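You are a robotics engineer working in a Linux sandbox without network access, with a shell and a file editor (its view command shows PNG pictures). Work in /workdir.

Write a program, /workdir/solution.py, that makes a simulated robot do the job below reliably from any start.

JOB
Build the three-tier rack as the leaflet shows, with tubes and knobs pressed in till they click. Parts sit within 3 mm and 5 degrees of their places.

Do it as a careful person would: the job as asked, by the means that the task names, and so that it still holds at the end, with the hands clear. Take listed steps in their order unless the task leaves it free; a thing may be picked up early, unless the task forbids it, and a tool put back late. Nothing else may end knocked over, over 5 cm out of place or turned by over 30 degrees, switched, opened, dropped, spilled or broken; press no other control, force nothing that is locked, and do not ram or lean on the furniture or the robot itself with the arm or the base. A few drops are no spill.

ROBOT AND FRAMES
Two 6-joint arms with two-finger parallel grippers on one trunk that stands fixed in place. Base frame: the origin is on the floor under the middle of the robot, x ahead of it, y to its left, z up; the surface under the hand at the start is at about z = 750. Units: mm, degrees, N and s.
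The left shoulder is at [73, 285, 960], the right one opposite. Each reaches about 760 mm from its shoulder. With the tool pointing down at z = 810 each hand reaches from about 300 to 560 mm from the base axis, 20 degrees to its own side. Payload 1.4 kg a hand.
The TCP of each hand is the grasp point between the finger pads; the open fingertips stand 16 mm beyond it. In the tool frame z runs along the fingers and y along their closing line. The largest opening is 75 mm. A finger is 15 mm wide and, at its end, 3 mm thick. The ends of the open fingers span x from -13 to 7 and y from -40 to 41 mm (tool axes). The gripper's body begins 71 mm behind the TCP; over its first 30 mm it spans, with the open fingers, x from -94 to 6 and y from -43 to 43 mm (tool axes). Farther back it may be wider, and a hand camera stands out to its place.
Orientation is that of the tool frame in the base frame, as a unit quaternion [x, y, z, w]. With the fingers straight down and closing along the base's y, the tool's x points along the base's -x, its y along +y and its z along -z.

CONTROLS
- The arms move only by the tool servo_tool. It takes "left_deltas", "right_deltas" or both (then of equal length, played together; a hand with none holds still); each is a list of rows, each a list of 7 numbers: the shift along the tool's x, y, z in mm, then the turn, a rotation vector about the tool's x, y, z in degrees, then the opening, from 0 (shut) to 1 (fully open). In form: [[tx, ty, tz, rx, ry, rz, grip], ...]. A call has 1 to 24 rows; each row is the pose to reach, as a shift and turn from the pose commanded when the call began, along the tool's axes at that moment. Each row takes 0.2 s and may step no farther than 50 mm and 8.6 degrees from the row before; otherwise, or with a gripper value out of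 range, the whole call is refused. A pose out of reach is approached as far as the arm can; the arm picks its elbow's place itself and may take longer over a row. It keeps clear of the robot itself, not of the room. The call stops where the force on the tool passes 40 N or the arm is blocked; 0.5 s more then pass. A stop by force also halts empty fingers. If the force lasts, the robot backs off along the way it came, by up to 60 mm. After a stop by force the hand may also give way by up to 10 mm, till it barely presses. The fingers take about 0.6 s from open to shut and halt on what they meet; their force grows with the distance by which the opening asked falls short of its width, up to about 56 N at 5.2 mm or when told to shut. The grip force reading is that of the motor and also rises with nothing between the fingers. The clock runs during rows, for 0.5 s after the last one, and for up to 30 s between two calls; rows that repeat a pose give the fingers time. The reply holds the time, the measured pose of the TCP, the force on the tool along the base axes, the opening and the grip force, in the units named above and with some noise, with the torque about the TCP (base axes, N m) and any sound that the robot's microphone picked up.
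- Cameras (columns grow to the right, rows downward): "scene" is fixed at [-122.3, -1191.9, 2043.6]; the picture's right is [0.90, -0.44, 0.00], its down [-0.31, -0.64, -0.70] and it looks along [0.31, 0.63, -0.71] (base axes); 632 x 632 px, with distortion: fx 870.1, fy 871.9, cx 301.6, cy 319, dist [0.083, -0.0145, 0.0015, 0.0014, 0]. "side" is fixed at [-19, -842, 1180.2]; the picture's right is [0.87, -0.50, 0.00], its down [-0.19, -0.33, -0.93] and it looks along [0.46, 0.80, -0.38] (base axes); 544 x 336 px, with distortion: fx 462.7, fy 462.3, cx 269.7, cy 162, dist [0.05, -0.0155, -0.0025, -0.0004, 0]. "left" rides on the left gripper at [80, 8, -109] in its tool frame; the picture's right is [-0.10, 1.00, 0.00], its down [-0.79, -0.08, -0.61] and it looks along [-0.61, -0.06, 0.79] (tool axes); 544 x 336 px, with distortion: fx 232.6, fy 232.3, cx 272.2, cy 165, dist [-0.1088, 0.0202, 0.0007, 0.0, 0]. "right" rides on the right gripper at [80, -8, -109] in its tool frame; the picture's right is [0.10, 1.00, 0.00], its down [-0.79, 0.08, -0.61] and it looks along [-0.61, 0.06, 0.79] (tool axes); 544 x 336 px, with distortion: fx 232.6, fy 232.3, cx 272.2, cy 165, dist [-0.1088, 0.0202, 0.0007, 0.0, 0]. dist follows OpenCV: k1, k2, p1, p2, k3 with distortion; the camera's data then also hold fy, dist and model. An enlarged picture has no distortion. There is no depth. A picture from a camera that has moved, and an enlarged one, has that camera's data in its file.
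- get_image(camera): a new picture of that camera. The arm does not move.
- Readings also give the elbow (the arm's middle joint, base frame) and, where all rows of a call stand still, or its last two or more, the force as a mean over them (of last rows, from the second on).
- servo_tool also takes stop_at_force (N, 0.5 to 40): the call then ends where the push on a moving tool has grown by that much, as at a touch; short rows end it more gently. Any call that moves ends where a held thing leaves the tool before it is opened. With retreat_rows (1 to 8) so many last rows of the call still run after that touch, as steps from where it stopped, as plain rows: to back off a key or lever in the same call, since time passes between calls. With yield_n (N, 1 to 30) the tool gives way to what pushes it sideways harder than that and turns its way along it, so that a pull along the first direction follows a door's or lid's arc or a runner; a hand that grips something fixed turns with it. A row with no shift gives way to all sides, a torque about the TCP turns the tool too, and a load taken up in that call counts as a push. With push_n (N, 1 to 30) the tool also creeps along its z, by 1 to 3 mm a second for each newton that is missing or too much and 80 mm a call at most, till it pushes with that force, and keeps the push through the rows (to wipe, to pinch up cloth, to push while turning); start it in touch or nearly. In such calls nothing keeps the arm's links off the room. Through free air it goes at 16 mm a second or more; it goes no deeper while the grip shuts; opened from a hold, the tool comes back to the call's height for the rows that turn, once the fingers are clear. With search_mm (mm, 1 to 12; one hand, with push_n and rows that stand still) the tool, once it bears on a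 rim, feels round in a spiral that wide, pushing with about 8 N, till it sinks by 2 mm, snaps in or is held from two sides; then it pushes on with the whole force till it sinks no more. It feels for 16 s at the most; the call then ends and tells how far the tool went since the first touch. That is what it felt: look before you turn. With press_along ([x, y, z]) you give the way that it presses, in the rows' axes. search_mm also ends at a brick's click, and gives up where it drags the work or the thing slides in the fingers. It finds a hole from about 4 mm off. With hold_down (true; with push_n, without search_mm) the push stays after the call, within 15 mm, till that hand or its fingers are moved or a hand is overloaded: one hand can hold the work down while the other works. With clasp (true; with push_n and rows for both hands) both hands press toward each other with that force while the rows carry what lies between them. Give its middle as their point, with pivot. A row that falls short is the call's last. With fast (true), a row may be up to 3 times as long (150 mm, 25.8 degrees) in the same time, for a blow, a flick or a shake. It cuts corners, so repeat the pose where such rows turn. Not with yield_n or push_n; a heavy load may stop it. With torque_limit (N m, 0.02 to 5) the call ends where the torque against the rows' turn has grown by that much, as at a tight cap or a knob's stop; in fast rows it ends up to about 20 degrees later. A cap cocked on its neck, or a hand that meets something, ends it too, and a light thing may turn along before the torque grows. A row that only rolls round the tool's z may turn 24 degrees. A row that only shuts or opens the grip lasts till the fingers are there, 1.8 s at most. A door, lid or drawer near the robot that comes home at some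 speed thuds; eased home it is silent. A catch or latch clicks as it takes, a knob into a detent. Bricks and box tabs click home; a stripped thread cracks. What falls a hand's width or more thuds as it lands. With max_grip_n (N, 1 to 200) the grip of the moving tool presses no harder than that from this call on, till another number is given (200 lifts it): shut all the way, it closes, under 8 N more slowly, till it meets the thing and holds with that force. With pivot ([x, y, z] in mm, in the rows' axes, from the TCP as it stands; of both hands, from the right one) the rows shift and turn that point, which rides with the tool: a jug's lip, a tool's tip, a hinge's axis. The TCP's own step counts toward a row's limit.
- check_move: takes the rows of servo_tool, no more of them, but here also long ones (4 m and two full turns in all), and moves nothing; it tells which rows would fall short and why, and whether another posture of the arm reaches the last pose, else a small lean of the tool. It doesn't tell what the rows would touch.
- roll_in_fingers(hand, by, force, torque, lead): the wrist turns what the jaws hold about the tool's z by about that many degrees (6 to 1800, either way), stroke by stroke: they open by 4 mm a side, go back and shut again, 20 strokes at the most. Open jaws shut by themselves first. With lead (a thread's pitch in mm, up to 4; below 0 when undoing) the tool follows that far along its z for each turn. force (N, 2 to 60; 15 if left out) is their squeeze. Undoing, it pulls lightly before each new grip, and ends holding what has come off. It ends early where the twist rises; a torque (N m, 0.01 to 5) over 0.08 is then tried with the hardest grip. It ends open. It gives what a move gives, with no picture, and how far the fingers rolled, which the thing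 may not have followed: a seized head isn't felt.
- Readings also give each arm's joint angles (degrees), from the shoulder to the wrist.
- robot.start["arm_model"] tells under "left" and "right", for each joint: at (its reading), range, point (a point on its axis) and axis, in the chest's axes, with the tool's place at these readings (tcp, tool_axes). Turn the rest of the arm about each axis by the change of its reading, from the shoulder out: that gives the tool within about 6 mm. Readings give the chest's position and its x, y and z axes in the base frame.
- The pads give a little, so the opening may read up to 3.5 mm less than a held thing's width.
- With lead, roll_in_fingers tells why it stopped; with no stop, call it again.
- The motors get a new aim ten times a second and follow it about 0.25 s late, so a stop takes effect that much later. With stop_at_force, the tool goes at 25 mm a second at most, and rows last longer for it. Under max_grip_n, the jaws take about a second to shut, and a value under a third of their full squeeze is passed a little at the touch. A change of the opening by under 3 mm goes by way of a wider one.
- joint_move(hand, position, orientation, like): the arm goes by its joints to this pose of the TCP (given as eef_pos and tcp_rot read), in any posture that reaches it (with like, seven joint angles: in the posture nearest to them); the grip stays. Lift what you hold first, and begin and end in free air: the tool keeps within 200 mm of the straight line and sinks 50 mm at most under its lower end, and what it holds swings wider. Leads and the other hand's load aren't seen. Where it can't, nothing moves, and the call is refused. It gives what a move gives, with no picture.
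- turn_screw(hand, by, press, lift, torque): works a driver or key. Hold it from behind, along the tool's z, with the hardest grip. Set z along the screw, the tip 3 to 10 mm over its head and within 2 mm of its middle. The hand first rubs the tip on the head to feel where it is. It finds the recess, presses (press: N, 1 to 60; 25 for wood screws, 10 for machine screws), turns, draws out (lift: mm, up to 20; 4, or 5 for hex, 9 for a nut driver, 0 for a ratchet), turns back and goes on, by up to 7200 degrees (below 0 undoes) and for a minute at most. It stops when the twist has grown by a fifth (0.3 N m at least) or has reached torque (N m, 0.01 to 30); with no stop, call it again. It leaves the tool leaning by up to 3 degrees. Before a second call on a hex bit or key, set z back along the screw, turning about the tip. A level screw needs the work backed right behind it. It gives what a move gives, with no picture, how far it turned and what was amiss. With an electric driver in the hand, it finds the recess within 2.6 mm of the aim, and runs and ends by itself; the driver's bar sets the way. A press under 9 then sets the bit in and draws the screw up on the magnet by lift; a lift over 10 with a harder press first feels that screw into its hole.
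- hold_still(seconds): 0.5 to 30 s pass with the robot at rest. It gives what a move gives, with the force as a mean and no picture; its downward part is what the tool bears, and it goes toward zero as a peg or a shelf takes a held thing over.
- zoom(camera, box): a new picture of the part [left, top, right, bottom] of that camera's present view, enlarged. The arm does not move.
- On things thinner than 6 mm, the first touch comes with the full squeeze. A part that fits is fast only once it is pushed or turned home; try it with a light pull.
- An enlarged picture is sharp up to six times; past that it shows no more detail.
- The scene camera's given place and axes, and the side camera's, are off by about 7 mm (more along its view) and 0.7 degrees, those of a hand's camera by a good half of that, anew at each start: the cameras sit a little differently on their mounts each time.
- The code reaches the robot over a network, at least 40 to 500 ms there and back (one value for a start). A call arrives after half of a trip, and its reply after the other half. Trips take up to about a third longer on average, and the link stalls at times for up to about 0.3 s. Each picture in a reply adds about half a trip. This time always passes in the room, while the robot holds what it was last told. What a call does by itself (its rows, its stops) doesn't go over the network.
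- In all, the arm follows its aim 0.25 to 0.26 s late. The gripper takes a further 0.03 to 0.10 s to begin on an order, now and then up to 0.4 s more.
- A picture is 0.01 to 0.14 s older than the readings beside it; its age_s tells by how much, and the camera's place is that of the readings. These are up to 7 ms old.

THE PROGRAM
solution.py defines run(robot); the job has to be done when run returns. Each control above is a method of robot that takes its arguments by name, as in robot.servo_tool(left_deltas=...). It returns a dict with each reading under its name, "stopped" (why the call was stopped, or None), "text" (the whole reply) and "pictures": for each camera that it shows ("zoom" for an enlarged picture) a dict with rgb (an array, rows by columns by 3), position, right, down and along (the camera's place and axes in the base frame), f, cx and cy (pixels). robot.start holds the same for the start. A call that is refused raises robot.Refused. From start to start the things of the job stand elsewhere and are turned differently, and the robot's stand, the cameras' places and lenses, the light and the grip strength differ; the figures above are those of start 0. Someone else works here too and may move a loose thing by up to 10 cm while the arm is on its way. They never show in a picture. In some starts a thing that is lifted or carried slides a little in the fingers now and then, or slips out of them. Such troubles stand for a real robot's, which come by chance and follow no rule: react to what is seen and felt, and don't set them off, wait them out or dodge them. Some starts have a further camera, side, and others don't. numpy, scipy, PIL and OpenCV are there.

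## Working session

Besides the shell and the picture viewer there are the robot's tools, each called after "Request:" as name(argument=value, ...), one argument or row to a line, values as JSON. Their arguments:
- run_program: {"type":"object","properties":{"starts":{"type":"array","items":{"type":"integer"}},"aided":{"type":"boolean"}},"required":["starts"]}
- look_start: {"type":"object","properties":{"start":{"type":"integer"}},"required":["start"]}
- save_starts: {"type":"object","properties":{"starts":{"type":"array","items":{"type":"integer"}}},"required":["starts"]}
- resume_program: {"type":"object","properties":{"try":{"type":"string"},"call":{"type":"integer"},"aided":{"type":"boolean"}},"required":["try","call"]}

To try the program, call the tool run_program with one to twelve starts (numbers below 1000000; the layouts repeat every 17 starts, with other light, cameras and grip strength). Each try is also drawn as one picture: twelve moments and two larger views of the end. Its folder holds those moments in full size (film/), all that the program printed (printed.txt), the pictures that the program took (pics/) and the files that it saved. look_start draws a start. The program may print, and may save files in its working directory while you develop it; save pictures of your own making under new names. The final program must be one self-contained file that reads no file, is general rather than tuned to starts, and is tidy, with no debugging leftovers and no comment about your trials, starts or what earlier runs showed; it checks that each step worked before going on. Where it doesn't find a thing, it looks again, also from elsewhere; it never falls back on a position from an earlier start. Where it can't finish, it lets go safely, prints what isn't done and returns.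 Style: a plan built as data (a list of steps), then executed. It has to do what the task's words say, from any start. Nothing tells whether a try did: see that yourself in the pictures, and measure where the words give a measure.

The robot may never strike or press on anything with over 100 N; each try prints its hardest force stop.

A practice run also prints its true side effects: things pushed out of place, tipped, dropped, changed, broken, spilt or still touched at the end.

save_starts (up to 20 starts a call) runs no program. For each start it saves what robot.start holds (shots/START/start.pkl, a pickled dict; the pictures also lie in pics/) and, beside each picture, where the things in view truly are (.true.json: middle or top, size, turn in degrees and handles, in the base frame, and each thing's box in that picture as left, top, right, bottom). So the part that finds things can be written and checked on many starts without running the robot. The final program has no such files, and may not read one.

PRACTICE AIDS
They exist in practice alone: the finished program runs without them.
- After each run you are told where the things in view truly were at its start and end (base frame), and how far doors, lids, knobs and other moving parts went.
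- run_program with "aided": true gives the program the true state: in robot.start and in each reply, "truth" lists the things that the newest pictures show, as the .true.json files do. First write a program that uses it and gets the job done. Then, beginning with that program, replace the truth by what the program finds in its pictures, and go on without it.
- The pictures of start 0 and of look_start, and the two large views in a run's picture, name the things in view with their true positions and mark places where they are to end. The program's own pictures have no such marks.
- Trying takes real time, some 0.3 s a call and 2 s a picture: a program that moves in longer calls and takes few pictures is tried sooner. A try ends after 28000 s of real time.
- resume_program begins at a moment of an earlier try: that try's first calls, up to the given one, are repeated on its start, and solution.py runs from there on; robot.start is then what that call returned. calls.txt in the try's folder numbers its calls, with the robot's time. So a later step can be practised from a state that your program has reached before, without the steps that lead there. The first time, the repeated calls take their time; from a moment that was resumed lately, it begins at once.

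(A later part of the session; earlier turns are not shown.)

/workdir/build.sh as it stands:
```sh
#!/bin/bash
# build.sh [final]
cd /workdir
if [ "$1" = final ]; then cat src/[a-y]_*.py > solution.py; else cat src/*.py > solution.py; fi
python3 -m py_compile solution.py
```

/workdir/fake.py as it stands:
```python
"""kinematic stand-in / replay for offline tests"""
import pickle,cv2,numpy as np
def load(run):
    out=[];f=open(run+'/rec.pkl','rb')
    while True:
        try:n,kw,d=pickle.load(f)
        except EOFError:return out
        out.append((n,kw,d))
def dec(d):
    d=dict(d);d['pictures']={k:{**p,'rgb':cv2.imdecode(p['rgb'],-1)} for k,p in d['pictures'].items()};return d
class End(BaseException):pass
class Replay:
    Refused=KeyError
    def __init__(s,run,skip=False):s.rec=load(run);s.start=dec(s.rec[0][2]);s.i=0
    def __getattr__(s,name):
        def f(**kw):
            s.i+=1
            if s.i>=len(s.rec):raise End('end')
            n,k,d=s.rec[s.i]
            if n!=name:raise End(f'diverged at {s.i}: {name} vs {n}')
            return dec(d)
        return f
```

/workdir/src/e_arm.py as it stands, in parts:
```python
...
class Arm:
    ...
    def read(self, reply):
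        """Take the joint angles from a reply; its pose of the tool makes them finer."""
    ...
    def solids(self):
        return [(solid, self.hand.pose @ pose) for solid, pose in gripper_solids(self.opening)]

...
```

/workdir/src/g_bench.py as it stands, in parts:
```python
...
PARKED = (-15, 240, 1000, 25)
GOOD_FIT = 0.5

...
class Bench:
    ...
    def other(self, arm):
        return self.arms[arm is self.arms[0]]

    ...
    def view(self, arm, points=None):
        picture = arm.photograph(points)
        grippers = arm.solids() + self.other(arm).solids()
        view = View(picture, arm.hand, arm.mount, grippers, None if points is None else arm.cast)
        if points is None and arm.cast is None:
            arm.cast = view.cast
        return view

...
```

```bash
cd /workdir && python3 - <<'EOF'
s=open('src/g_bench.py').read()
s=s.replace("grippers = arm.solids() + self.other(arm).solids()","grippers = arm.solids()[:5] + self.other(arm).solids()")
s=s.replace("GOOD_FIT = 0.5","GOOD_FIT = 0.42")
open('src/g_bench.py','w').write(s)
EOF
./build.sh
```

```text
(no output)
```

Request:
run_program(
  starts=[0,1,5,12],
)

```text
start 0: the program ran to its end; ended at 75 s after 75 calls; force stops 0; side effects: none; picture: runs/010_start0/film.png
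truly, at the start (base frame, mm): green bottom tray middle [500.0, -53.0, 773.0], turned -179.0 degrees; pink middle tray middle [564.0, 156.0, 777.0], turned -84.0 degrees; cream top tray middle [400.0, 215.0, 777.0], turned -90.0 degrees; hanging cup middle [353.0, 70.0, 774.0], turned -169.0 degrees; hanging cup middle [313.0, -79.0, 774.0], turned 114.0 degrees; tray divider middle [345.0, -280.0, 781.0], turned -90.0 degrees; tray divider middle [345.0, -350.0, 781.0], turned -90.0 degrees; tray divider middle [345.0, -420.0, 781.0], turned -90.0 degrees; rack tube middle [560.0, -266.0, 808.0], turned 90.0 degrees; rack tube middle [560.0, -322.0, 808.0], turned 90.0 degrees; rack tube middle [560.0, -378.0, 808.0], turned 90.0 degrees; rack tube middle [560.0, -434.0, 808.0], turned 90.0 degrees; rack tube middle [505.0, -266.0, 808.0], turned 90.0 degrees; rack tube middle [505.0, -322.0, 808.0], turned 90.0 degrees; rack tube middle [505.0, -378.0, 808.0], turned 90.0 degrees; rack tube middle [505.0, -434.0, 808.0], turned 90.0 degrees
truly, at the end (base frame, mm): green bottom tray middle [500.0, -53.0, 773.0], turned -179.0 degrees; pink middle tray middle [564.0, 156.0, 777.0], turned -84.0 degrees; cream top tray middle [400.0, 215.0, 777.0], turned -90.0 degrees; hanging cup middle [353.0, 70.0, 774.0], turned -169.0 degrees; hanging cup middle [313.0, -79.0, 774.0], turned 114.0 degrees; tray divider middle [345.0, -280.0, 781.0], turned -90.0 degrees; tray divider middle [345.0, -350.0, 781.0], turned -90.0 degrees; tray divider middle [345.0, -420.0, 781.0], turned -90.0 degrees; rack tube middle [560.0, -266.0, 808.0], turned 90.0 degrees; rack tube middle [560.0, -322.0, 808.0], turned 90.0 degrees; rack tube middle [560.0, -378.0, 808.0], turned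 90.0 degrees; rack tube middle [560.0, -434.0, 808.0], turned 90.0 degrees; rack tube middle [505.0, -266.0, 808.0], turned 90.0 degrees; rack tube middle [505.0, -322.0, 808.0], turned 90.0 degrees; rack tube middle [505.0, -378.0, 808.0], turned 90.0 degrees; rack tube middle [505.0, -434.0, 808.0], turned 90.0 degrees
{}
calls 75 sim 75s cpu 10s mem 174

start 1: the program ran to its end; ended at 129 s after 107 calls; force stops 0; side effects: none; picture: runs/010_start1/film.png
truly, at the start (base frame, mm): green bottom tray middle [440.0, 100.0, 773.0], turned 14.0 degrees; pink middle tray middle [581.0, 456.0, 775.0], turned 174.0 degrees; cream top tray middle [326.0, 357.0, 777.0], turned -49.0 degrees; hanging cup middle [319.0, 601.0, 774.0], turned -78.0 degrees; hanging cup middle [232.0, 54.0, 774.0], turned 67.0 degrees; tray divider middle [295.0, -80.0, 781.0], turned -90.0 degrees; tray divider middle [295.0, -150.0, 781.0], turned -90.0 degrees; tray divider middle [295.0, -220.0, 781.0], turned -90.0 degrees; rack tube middle [510.0, -66.0, 808.0], turned 90.0 degrees; rack tube middle [510.0, -122.0, 808.0], turned 90.0 degrees; rack tube middle [510.0, -178.0, 808.0], turned 90.0 degrees; rack tube middle [510.0, -234.0, 808.0], turned 90.0 degrees; rack tube middle [455.0, -66.0, 808.0], turned 90.0 degrees; rack tube middle [455.0, -122.0, 808.0], turned 90.0 degrees; rack tube middle [455.0, -178.0, 808.0], turned 90.0 degrees; rack tube middle [455.0, -234.0, 808.0], turned 90.0 degrees
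truly, at the end (base frame, mm): green bottom tray middle [440.0, 100.0, 773.0], turned 14.0 degrees; pink middle tray middle [581.0, 456.0, 775.0], turned 174.0 degrees; cream top tray middle [326.0, 357.0, 777.0], turned -49.0 degrees; hanging cup middle [319.0, 601.0, 774.0], turned -78.0 degrees; hanging cup middle [232.0, 54.0, 774.0], turned 67.0 degrees; tray divider middle [295.0, -80.0, 781.0], turned -90.0 degrees; tray divider middle [295.0, -150.0, 781.0], turned -90.0 degrees; tray divider middle [295.0, -220.0, 781.0], turned -90.0 degrees; rack tube middle [510.0, -66.0, 808.0], turned 90.0 degrees; rack tube middle [510.0, -122.0, 808.0], turned 90.0 degrees; rack tube middle [510.0, -178.0, 808.0], turned 90.0 degrees; rack tube middle [510.0, -234.0, 808.0], turned 90.0 degrees; rack tube middle [455.0, -66.0, 808.0], turned 90.0 degrees; rack tube middle [455.0, -122.0, 808.0], turned 90.0 degrees; rack tube middle [455.0, -178.0, 808.0], turned 90.0 degrees; rack tube middle [455.0, -234.0, 808.0], turned 90.0 degrees
Calibrating again: the green tray is not where it was
{}
calls 107 sim 129s cpu 20s mem 201

start 5: the program ran to its end; ended at 80 s after 86 calls; force stops 0; side effects: none; picture: runs/010_start5/film.png
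truly, at the start (base frame, mm): green bottom tray middle [371.0, 50.0, 773.0], turned 139.0 degrees; pink middle tray middle [541.0, 328.0, 777.0], turned -101.0 degrees; cream top tray middle [404.0, 356.0, 777.0], turned -101.0 degrees; hanging cup middle [288.0, 453.0, 782.0], turned 102.0 degrees; hanging cup middle [253.0, 295.0, 782.0], turned -26.0 degrees; tray divider middle [345.0, -180.0, 781.0], turned -90.0 degrees; tray divider middle [345.0, -250.0, 781.0], turned -90.0 degrees; tray divider middle [345.0, -320.0, 781.0], turned -90.0 degrees; rack tube middle [560.0, -166.0, 808.0], turned 90.0 degrees; rack tube middle [560.0, -222.0, 808.0], turned 90.0 degrees; rack tube middle [560.0, -278.0, 808.0], turned 90.0 degrees; rack tube middle [560.0, -334.0, 808.0], turned 90.0 degrees; rack tube middle [505.0, -166.0, 808.0], turned 90.0 degrees; rack tube middle [505.0, -222.0, 808.0], turned 90.0 degrees; rack tube middle [505.0, -278.0, 808.0], turned 90.0 degrees; rack tube middle [505.0, -334.0, 808.0], turned 90.0 degrees
truly, at the end (base frame, mm): green bottom tray middle [371.0, 50.0, 773.0], turned 139.0 degrees; pink middle tray middle [541.0, 328.0, 777.0], turned -101.0 degrees; cream top tray middle [404.0, 356.0, 777.0], turned -101.0 degrees; hanging cup middle [288.0, 453.0, 782.0], turned 102.0 degrees; hanging cup middle [253.0, 295.0, 782.0], turned -26.0 degrees; tray divider middle [345.0, -180.0, 781.0], turned -90.0 degrees; tray divider middle [345.0, -250.0, 781.0], turned -90.0 degrees; tray divider middle [345.0, -320.0, 781.0], turned -90.0 degrees; rack tube middle [560.0, -166.0, 808.0], turned 90.0 degrees; rack tube middle [560.0, -222.0, 808.0], turned 90.0 degrees; rack tube middle [560.0, -278.0, 808.0], turned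 90.0 degrees; rack tube middle [560.0, -334.0, 808.0], turned 90.0 degrees; rack tube middle [505.0, -166.0, 808.0], turned 90.0 degrees; rack tube middle [505.0, -222.0, 808.0], turned 90.0 degrees; rack tube middle [505.0, -278.0, 808.0], turned 90.0 degrees; rack tube middle [505.0, -334.0, 808.0], turned 90.0 degrees
{}
calls 86 sim 80s cpu 13s mem 186

start 12: the program ran to its end; ended at 108 s after 78 calls; force stops 0; side effects: none; picture: runs/010_start12/film.png
truly, at the start (base frame, mm): green bottom tray middle [305.0, 123.0, 773.0], turned -49.0 degrees; pink middle tray middle [493.0, 409.0, 777.0], turned -92.0 degrees; cream top tray middle [353.0, 415.0, 777.0], turned -92.0 degrees; hanging cup middle [205.0, 453.0, 780.0], turned -141.0 degrees; hanging cup middle [470.0, 224.0, 774.0], turned -57.0 degrees; tray divider middle [295.0, -80.0, 781.0], turned -90.0 degrees; tray divider middle [295.0, -150.0, 781.0], turned -90.0 degrees; tray divider middle [295.0, -220.0, 781.0], turned -90.0 degrees; rack tube middle [510.0, -66.0, 808.0], turned 90.0 degrees; rack tube middle [510.0, -122.0, 808.0], turned 90.0 degrees; rack tube middle [510.0, -178.0, 808.0], turned 90.0 degrees; rack tube middle [510.0, -234.0, 808.0], turned 90.0 degrees; rack tube middle [455.0, -66.0, 808.0], turned 90.0 degrees; rack tube middle [455.0, -122.0, 808.0], turned 90.0 degrees; rack tube middle [455.0, -178.0, 808.0], turned 90.0 degrees; rack tube middle [455.0, -234.0, 808.0], turned 90.0 degrees
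truly, at the end (base frame, mm): green bottom tray middle [305.0, 123.0, 773.0], turned -49.0 degrees; pink middle tray middle [493.0, 409.0, 777.0], turned -92.0 degrees; cream top tray middle [353.0, 415.0, 777.0], turned -92.0 degrees; hanging cup middle [205.0, 453.0, 780.0], turned -141.0 degrees; hanging cup middle [470.0, 224.0, 774.0], turned -57.0 degrees; tray divider middle [295.0, -80.0, 781.0], turned -90.0 degrees; tray divider middle [295.0, -150.0, 781.0], turned -90.0 degrees; tray divider middle [295.0, -220.0, 781.0], turned -90.0 degrees; rack tube middle [510.0, -66.0, 808.0], turned 90.0 degrees; rack tube middle [510.0, -122.0, 808.0], turned 90.0 degrees; rack tube middle [510.0, -178.0, 808.0], turned 90.0 degrees; rack tube middle [510.0, -234.0, 808.0], turned 90.0 degrees; rack tube middle [455.0, -66.0, 808.0], turned 90.0 degrees; rack tube middle [455.0, -122.0, 808.0], turned 90.0 degrees; rack tube middle [455.0, -178.0, 808.0], turned 90.0 degrees; rack tube middle [455.0, -234.0, 808.0], turned 90.0 degrees
{'cup': 1}
calls 78 sim 108s cpu 16s mem 198
```

```bash
cd /workdir && ls && wc -l src/* && cat build.sh && cat src/a_head.py src/b_frames.py src/c_shapes.py
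```

```text
__pycache__
an1.py
an2.py
an3.py
armerr.pkl
build.sh
c1.py
c2.py
c3.py
c4.py
c5.py
c6.py
e1.py
e2.py
e3.py
e4.py
e5.py
fake.py
geo.py
kin.py
kin0.py
log.txt
mk.sh
mont.py
pics
runs
shapes0.py
shots
solution.py
src
start0
t1.py
v
xlib.py
   25 src/a_head.py
  123 src/b_frames.py
  212 src/c_shapes.py
   99 src/c_tkinds.py
  358 src/d_vision.py
  211 src/e_arm.py
  117 src/f_room.py
  260 src/g_bench.py
    6 src/h_job.py
   51 src/z_dev.py
 1462 total
#!/bin/bash
# build.sh [final]
cd /workdir
if [ "$1" = final ]; then cat src/[a-y]_*.py > solution.py; else cat src/*.py > solution.py; fi
python3 -m py_compile solution.py
"""Build the three-tier rack of the leaflet with two soft arms.

The hand cameras find the parts by fitting their known outlines to the pictures.
One hand carries a part while both cameras watch it being lined up with its seat.
Lengths are in mm, angles in degrees, forces in N; a pose is a 4 x 4 matrix.
"""
import itertools
import math
from collections import namedtuple

import cv2
import numpy as np
from scipy.optimize import least_squares
from scipy.spatial import ConvexHull
from scipy.spatial.transform import Rotation

TABLE = 750.0
RAD = math.pi / 180
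UP = np.array([0.0, 0.0, 1.0])


class Trouble(Exception):
    """Something did not work out; the step that met it looks again and starts over."""


# ---------------------------------------------------------------- poses

def move(x=0.0, y=0.0, z=0.0):
    return np.array([[1, 0, 0, x], [0, 1, 0, y], [0, 0, 1, z], [0, 0, 0, 1.0]])


def rx(angle):
    c, s = math.cos(angle * RAD), math.sin(angle * RAD)
    return np.array([[1, 0, 0, 0], [0, c, -s, 0], [0, s, c, 0], [0, 0, 0, 1]])


def ry(angle):
    c, s = math.cos(angle * RAD), math.sin(angle * RAD)
    return np.array([[c, 0, s, 0], [0, 1, 0, 0], [-s, 0, c, 0], [0, 0, 0, 1]])


def rz(angle):
    c, s = math.cos(angle * RAD), math.sin(angle * RAD)
    return np.array([[c, -s, 0, 0], [s, c, 0, 0], [0, 0, 1, 0], [0, 0, 0, 1]])


def make_pose(axes, origin):
    pose = np.eye(4)
    pose[:3, :3], pose[:3, 3] = axes, origin
    return pose


def inv(pose):
    return make_pose(pose[:3, :3].T, -pose[:3, :3].T @ pose[:3, 3])


def apply(pose, points):
    return np.asarray(points, float) @ pose[:3, :3].T + pose[:3, 3]


def nudge(pose, change):
    """Shift a pose by change[:3] and turn it about its own origin by the rotation vector change[3:]."""
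    turn = cv2.Rodrigues(np.asarray(change[3:], float) * RAD)[0]
    return make_pose(turn @ pose[:3, :3], pose[:3, 3] + change[:3])


def offset(pose, base):
    """The change that nudges base into pose."""
    turn = Rotation.from_matrix(pose[:3, :3] @ base[:3, :3].T).as_rotvec(degrees=True)
    return np.r_[pose[:3, 3] - base[:3, 3], turn]


def norm(vector):
    return np.linalg.norm(vector, axis=-1)


def bearing(vector):
    return math.atan2(vector[1], vector[0]) / RAD


def angle_between(a, b):
    return math.acos(np.clip(a @ b / (norm(a) * norm(b)), -1, 1)) / RAD


def spread(*sigmas):
    return np.diag(np.square(np.array(sigmas, float)))


def pointing(heading, lean):
    """Tool axes with the fingers down, leaning towards the heading and closing across it."""
    return rz(heading) @ ry(180 - lean)


# ---------------------------------------------------------------- kinematics

JOINT_LOW = np.array([-148, -88, 30, -88, 2, -118.0])
JOINT_HIGH = np.array([148, 118, 160, 88, 178, 118.0])
UPPER_ARM, FOREARM, FOREARM_BEND = 264.0, math.hypot(60, 245), math.atan2(60, 245)
WRIST_TO_TOOL = move(44, 0, 166.3)


def arm_base(side):
    """side is +1 for the left arm and -1 for the right one."""
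    return np.array([60.0, 300.0 * side, 960.0])


def chain(side, q):
    """The frames of the six joints, and last that of the tool."""
    links = (move(*arm_base(side)) @ rz(-side * q[0]), move(x=20) @ ry(q[1]), move(z=UPPER_ARM) @ ry(q[2]),
             move(-60, 0, 245) @ ry(q[3]), move(z=74) @ rx(-side * q[4]), ry(q[5]), rx(90 * side) @ WRIST_TO_TOOL)
    return list(itertools.accumulate(links, np.matmul))


def forward(side, q):
    return chain(side, q)[-1]


def jacobian(side, q):
    """How the tool shifts (mm) and turns (degrees) for each degree of each joint."""
    f = chain(side, q)
    axes = np.array([-side * f[0][:3, 2], f[1][:3, 1], f[2][:3, 1], f[3][:3, 1], -side * f[4][:3, 0], f[5][:3, 1]])
    levers = f[6][:3, 3] - np.array([joint[:3, 3] for joint in f[:6]])
    return np.vstack([np.cross(axes, levers).T * RAD, axes.T])


def inverse(side, pose):
    """The joint angles for a tool pose, or None where it is too far away."""
    x, y, z = pose[:3, 3] - pose[:3, :3] @ WRIST_TO_TOOL[:3, 3] - arm_base(side)
    heading = math.atan2(y, x)
    local = rz(-heading / RAD) @ pose
    lean = math.atan2(local[0, 2], local[2, 2]) % math.tau
    out, up = math.hypot(x, y) - 20 - 74 * math.sin(lean), z - 74 * math.cos(lean)
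    cosine = (out ** 2 + up ** 2 - UPPER_ARM ** 2 - FOREARM ** 2) / (2 * UPPER_ARM * FOREARM)
    if abs(cosine) > 1:
        return None
    bend = math.acos(cosine)
    shoulder = math.atan2(out, up) - math.atan2(FOREARM * math.sin(bend), UPPER_ARM + FOREARM * cosine)
    elbow = bend + FOREARM_BEND
    swing = math.acos(min(1.0, max(-1.0, -side * local[1, 2])))
    roll = math.atan2(-side * local[1, 0], local[1, 1])
    return np.array([-side * heading, shoulder, elbow, lean - shoulder - elbow, swing, roll]) / RAD


def joint_room(q):
    """Degrees left to the nearest end of a joint's range."""
    return -90.0 if q is None else min((q - JOINT_LOW).min(), (JOINT_HIGH - q).min())


# ---------------------------------------------------------------- shapes of the parts and of the gripper

class Solid:
    """A convex body, kept as corners and as a fixed number of bounding planes."""
    PLANES = 16

    def __init__(self, corners):
        self.corners = np.array(corners, float)
        planes = np.unique(ConvexHull(self.corners).equations.round(4), axis=0)
        self.planes = planes[np.arange(self.PLANES) % len(planes)]
        self.middle = self.corners.mean(0)
        self.radius = norm(self.corners - self.middle).max()


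def box(xs, ys, zs):
    return list(itertools.product(xs, ys, zs))


def arc(radius, z, centre=(0, 0), count=12, start=0, sweep=360):
    a = np.linspace(start, start + sweep, count + 1) * RAD
    return np.c_[centre[0] + radius * np.cos(a), centre[1] + radius * np.sin(a), np.full(count + 1, float(z))]


def rounded_rectangle(half_x, half_y, radius, z):
    corners = [arc(radius, z, (sx * (half_x - radius), sy * (half_y - radius)), 4, 90 * i, 90)
               for i, (sx, sy) in enumerate(((1, 1), (-1, 1), (-1, -1), (1, -1)))]
    return np.vstack(corners + [corners[0][:1]])


class Shape:
    """Sharp edges, round sides whose outline depends on the viewpoint, and solids that hide and collide."""

    def __init__(self, spacing):
        self.spacing = spacing
        self.points, self.tangents = np.zeros((0, 3)), np.zeros((0, 3))
        self.sides, self.solids = [], []

    def line(self, corners, spacing=None):
        corners = np.array(corners, float)
        legs = np.diff(corners, axis=0)
        ends = np.r_[0, np.cumsum(norm(legs))]
        count = max(1, round(ends[-1] / (spacing or self.spacing)))
        along = (np.arange(count) + 0.5) * ends[-1] / count
        leg = np.searchsorted(ends, along) - 1
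        tangents = legs[leg] / norm(legs[leg])[:, None]
        self.points = np.vstack([self.points, corners[leg] + tangents * (along - ends[leg])[:, None]])
        self.tangents = np.vstack([self.tangents, tangents])

    def circle(self, radius, z, centre=(0, 0), count=20):
        ring = arc(radius, z, centre, count)[:-1]
        self.points = np.vstack([self.points, ring])
        self.tangents = np.vstack([self.tangents, np.cross(UP, ring - [*centre, z]) / radius])

    def round_side(self, centre, low, high, count, quadrant=None):
        """low and high are (radius, z); with a quadrant it is only the rounded corner of a box."""
        self.sides.append((np.array(centre, float), low, high, count, quadrant))
        if quadrant is None:
            self.solid(np.vstack([arc(*low, centre)[:-1], arc(*high, centre)[:-1]]))

    def solid(self, corners):
        self.solids.append(Solid(corners))

    def walls(self, half_x, half_y, thickness, bottom, top):
        for s in (1, -1):
            self.solid(box((s * (half_x - thickness), s * half_x), (3.5 - half_y, half_y - 3.5), (bottom, top)))
            self.solid(box((3.5 - half_x, half_x - 3.5), (s * (half_y - thickness), s * half_y), (bottom, top)))
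        self.solid(box((2 - half_x, half_x - 2), (2 - half_y, half_y - 2), (bottom, bottom + 3)))

    def edges(self, eye):
        """Points on all edges as they run for this eye, hidden or not, and their tangents."""
        points, tangents = [self.points], [self.tangents]
        for centre, (r0, z0), (r1, z1), count, quadrant in self.sides:
            towards = eye[:2] - centre
            cosine = (r0 + (r1 - r0) * (eye[2] - z0) / (z1 - z0)) / norm(towards)
            for sign in (1, -1) if abs(cosine) < 1 else ():
                a = math.atan2(towards[1], towards[0]) + sign * math.acos(cosine)
                out = np.array([math.cos(a), math.sin(a)])
                if quadrant is None or (out * quadrant).min() > 0:
                    start, run = np.r_[centre + r0 * out, z0], np.r_[(r1 - r0) * out, z1 - z0]
                    points.append(start + np.outer((np.arange(count) + 0.5) / count, run))
                    tangents.append(np.tile(run / norm(run), (count, 1)))
        return np.vstack(points), np.vstack(tangents)

    def finish(self):
        """Derive the corners, some points inside (for colour) and a cloud of points all over (for collisions)."""
        self.corners = np.vstack([solid.corners for solid in self.solids])
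        self.middle = (self.corners.min(0) + self.corners.max(0)) / 2
        self.radius = norm(self.corners - self.middle).max()
        self.bounds = Solid(box(*zip(self.corners.min(0), self.corners.max(0))))
        cloud, chance = [self.corners], np.random.default_rng(0)
        for solid in self.solids:
            count = round(ConvexHull(solid.corners).area / 120) + 1
            cloud.append(chance.dirichlet(np.full(len(solid.corners), 0.15), count) @ solid.corners)
        inside = self.middle + 0.85 * (np.vstack(cloud[1:]) - self.middle)
        self.inside = inside[np.linspace(0, len(inside) - 1, 30).astype(int)]
        cloud = np.vstack(cloud + [self.points])
        self.cloud = cloud[np.unique(np.round(cloud / 5), axis=0, return_index=True)[1]]
        return self


POSTS = [(85.5 * sx, 39.0 * sy) for sx in (1, -1) for sy in (1, -1)]
TRAY_HEIGHT, FOOT_HEIGHT, TUBE_LENGTH, PIN_LENGTH, STUB_LENGTH = 38.0, 8.0, 75.0, 12.0, 14.0


def tray_shape(feet):
    """The origin is level with the tops of the posts; x is the long way."""
    shape = Shape(4)
    shape.line(rounded_rectangle(74.8, 54.8, 6.3, -0.45))
    shape.line(rounded_rectangle(72.2, 52.2, 3.7, -0.45))
    shape.line(rounded_rectangle(74.8, 54.8, 6.3, -36.7))
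    shape.walls(74.8, 54.8, 2.6, -TRAY_HEIGHT, -0.45)
    for post in POSTS:
        shape.round_side(post, (11.5, -TRAY_HEIGHT), (11.5, 0), 8)
        shape.circle(11.5, 0, post, 24)
        shape.circle(11.5, -TRAY_HEIGHT, post, 16)
        shape.circle(6.5, 0, post, 16)
        if feet:
            shape.round_side(post, (10, -TRAY_HEIGHT - FOOT_HEIGHT), (10, -TRAY_HEIGHT), 1)
        sx, sy = np.sign(post)
        for x in (2.7 * sx, 5.3 * sx):
            shape.line([(x, 47.2 * sy, -32), (x, 47.2 * sy, -5.4)])
        shape.solid(box((2.7 * sx, 5.3 * sx), (47.2 * sy, 52.2 * sy), (-TRAY_HEIGHT, -3.4)))
    return shape.finish()


def stub(shape):
    shape.round_side((0, 0), (4.9, 1 - STUB_LENGTH), (4.9, 0), 6)
    shape.circle(4.9, 1 - STUB_LENGTH, count=16)


def tube_shape():
    """The origin is where the white body meets the stub below it."""
    shape = Shape(3)
    stub(shape)
    shape.round_side((0, 0), (7, 0), (7, TUBE_LENGTH), 24)
    shape.circle(7, 0, count=24)
    shape.circle(7, TUBE_LENGTH, count=24)
    shape.round_side((0, 0), (4, TUBE_LENGTH), (4, TUBE_LENGTH + 9.8), 4)
    shape.round_side((0, 0), (4, TUBE_LENGTH + 9.8), (2.4, TUBE_LENGTH + PIN_LENGTH), 1)
    shape.circle(2.4, TUBE_LENGTH + PIN_LENGTH, count=8)
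    return shape.finish()


def knob_shape():
    """The origin is where the head meets the stub below it."""
    shape = Shape(2)
    stub(shape)
    shape.round_side((0, 0), (9, 0), (9, 13.7), 8)
    shape.round_side((0, 0), (9, 13.7), (6.1, 18), 3)
    shape.circle(9, 0, count=24)
    shape.circle(6.1, 18, count=16)
    return shape.finish()


def divider_shape():
    """The origin is the middle of the flat lower edge; y is the long way."""
    shape = Shape(3)
    half = [(48.1, 0), (51, 4.2), (51, 32), (22, 46)]
    contour = half + [(-y, z) for y, z in half[::-1]]
    for x in (1.9, -1.9):
        shape.line([(x, y, z) for y, z in contour + contour[:1]])
    for y, z in contour:
        shape.line([(1.9, y, z), (-1.9, y, z)], 2)
    shape.solid([(x, y, z) for x in (1.9, -1.9) for y, z in contour])
    return shape.finish()


def cup_shape():
    """The origin is the middle of the bottom; the hook is on the side of +x."""
    shape = Shape(2.5)
    shape.line(rounded_rectangle(20, 23, 4.6, 44.7))
    shape.line(rounded_rectangle(17.5, 20.5, 2.1, 44.7))
    shape.line(rounded_rectangle(20, 23, 4.6, 1.2))
    shape.walls(20, 23, 2.5, 0, 44.7)
    for sx, sy in itertools.product((1, -1), repeat=2):
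        shape.round_side((15.4 * sx, 18.4 * sy), (4.6, 2), (4.6, 43.7), 14, (sx, sy))
    for y in (16, -16):
        shape.line([(17.4, y, 47.9), (28, y, 47.9), (28, y, 33.2), (25.3, y, 33.2), (25.3, y, 45.3), (20, y, 45.3)], 2)
    for x, z in ((17.4, 47.9), (28, 47.9), (28, 33.2)):
        shape.line([(x, -16, z), (x, 16, z)])
    shape.solid(box((17.4, 28), (-16, 16), (45.3, 47.9)))
    shape.solid(box((25.3, 28), (-16, 16), (33.2, 47.9)))
    return shape.finish()


FINGER = [Solid([(x, y, z) for x, z, thickness in corners for y in (0, thickness)]) for corners in (
    [(6.5, 12.8, 2.5), (-7, 15.6, 2.5), (-32, -16, 6.3), (7.7, -16, 6.3)],
    [(-32, -16, 6.3), (7.7, -16, 6.3), (-76, -64, 26), (8, -64, 26)])]
HAND_BODY = [Solid(box((-94, 7), (-45, 45), (-101, -62))), Solid(box((-85, -5), (-38, 38), (-205, -101))),
             Solid(box((-5, 95), (-20, 20), (-150, -125)))]
CAMERA_BODY = Solid(apply(move(92, 0, -124) @ ry(-38), box((-15, 15), (-23, 23), (-15, 15))))


def finger_poses(opening):
    return [move(y=opening / 2), move(y=-opening / 2) @ np.diag([1.0, -1, 1, 1])]


def fingers_shape(opening):
    """The outline of the fingers as their own camera sees them."""
    shape = Shape(2)
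    for pose in finger_poses(opening):
        shape.line(apply(pose, [(8, 21.5, -52.6), (7.7, 6.2, -15.6), (6.5, 2, 12.8), (6.5, 0, 12.8),
                                (-7, 0, 15.6), (-36.5, 0.75, -22)]))
    return shape


def gripper_solids(opening):
    """The gripper as (solid, pose in the tool frame), fingers first."""
    fingers = [(solid, pose) for pose in finger_poses(opening) for solid in FINGER]
    return fingers + [(solid, np.eye(4)) for solid in HAND_BODY + [CAMERA_BODY]]
```

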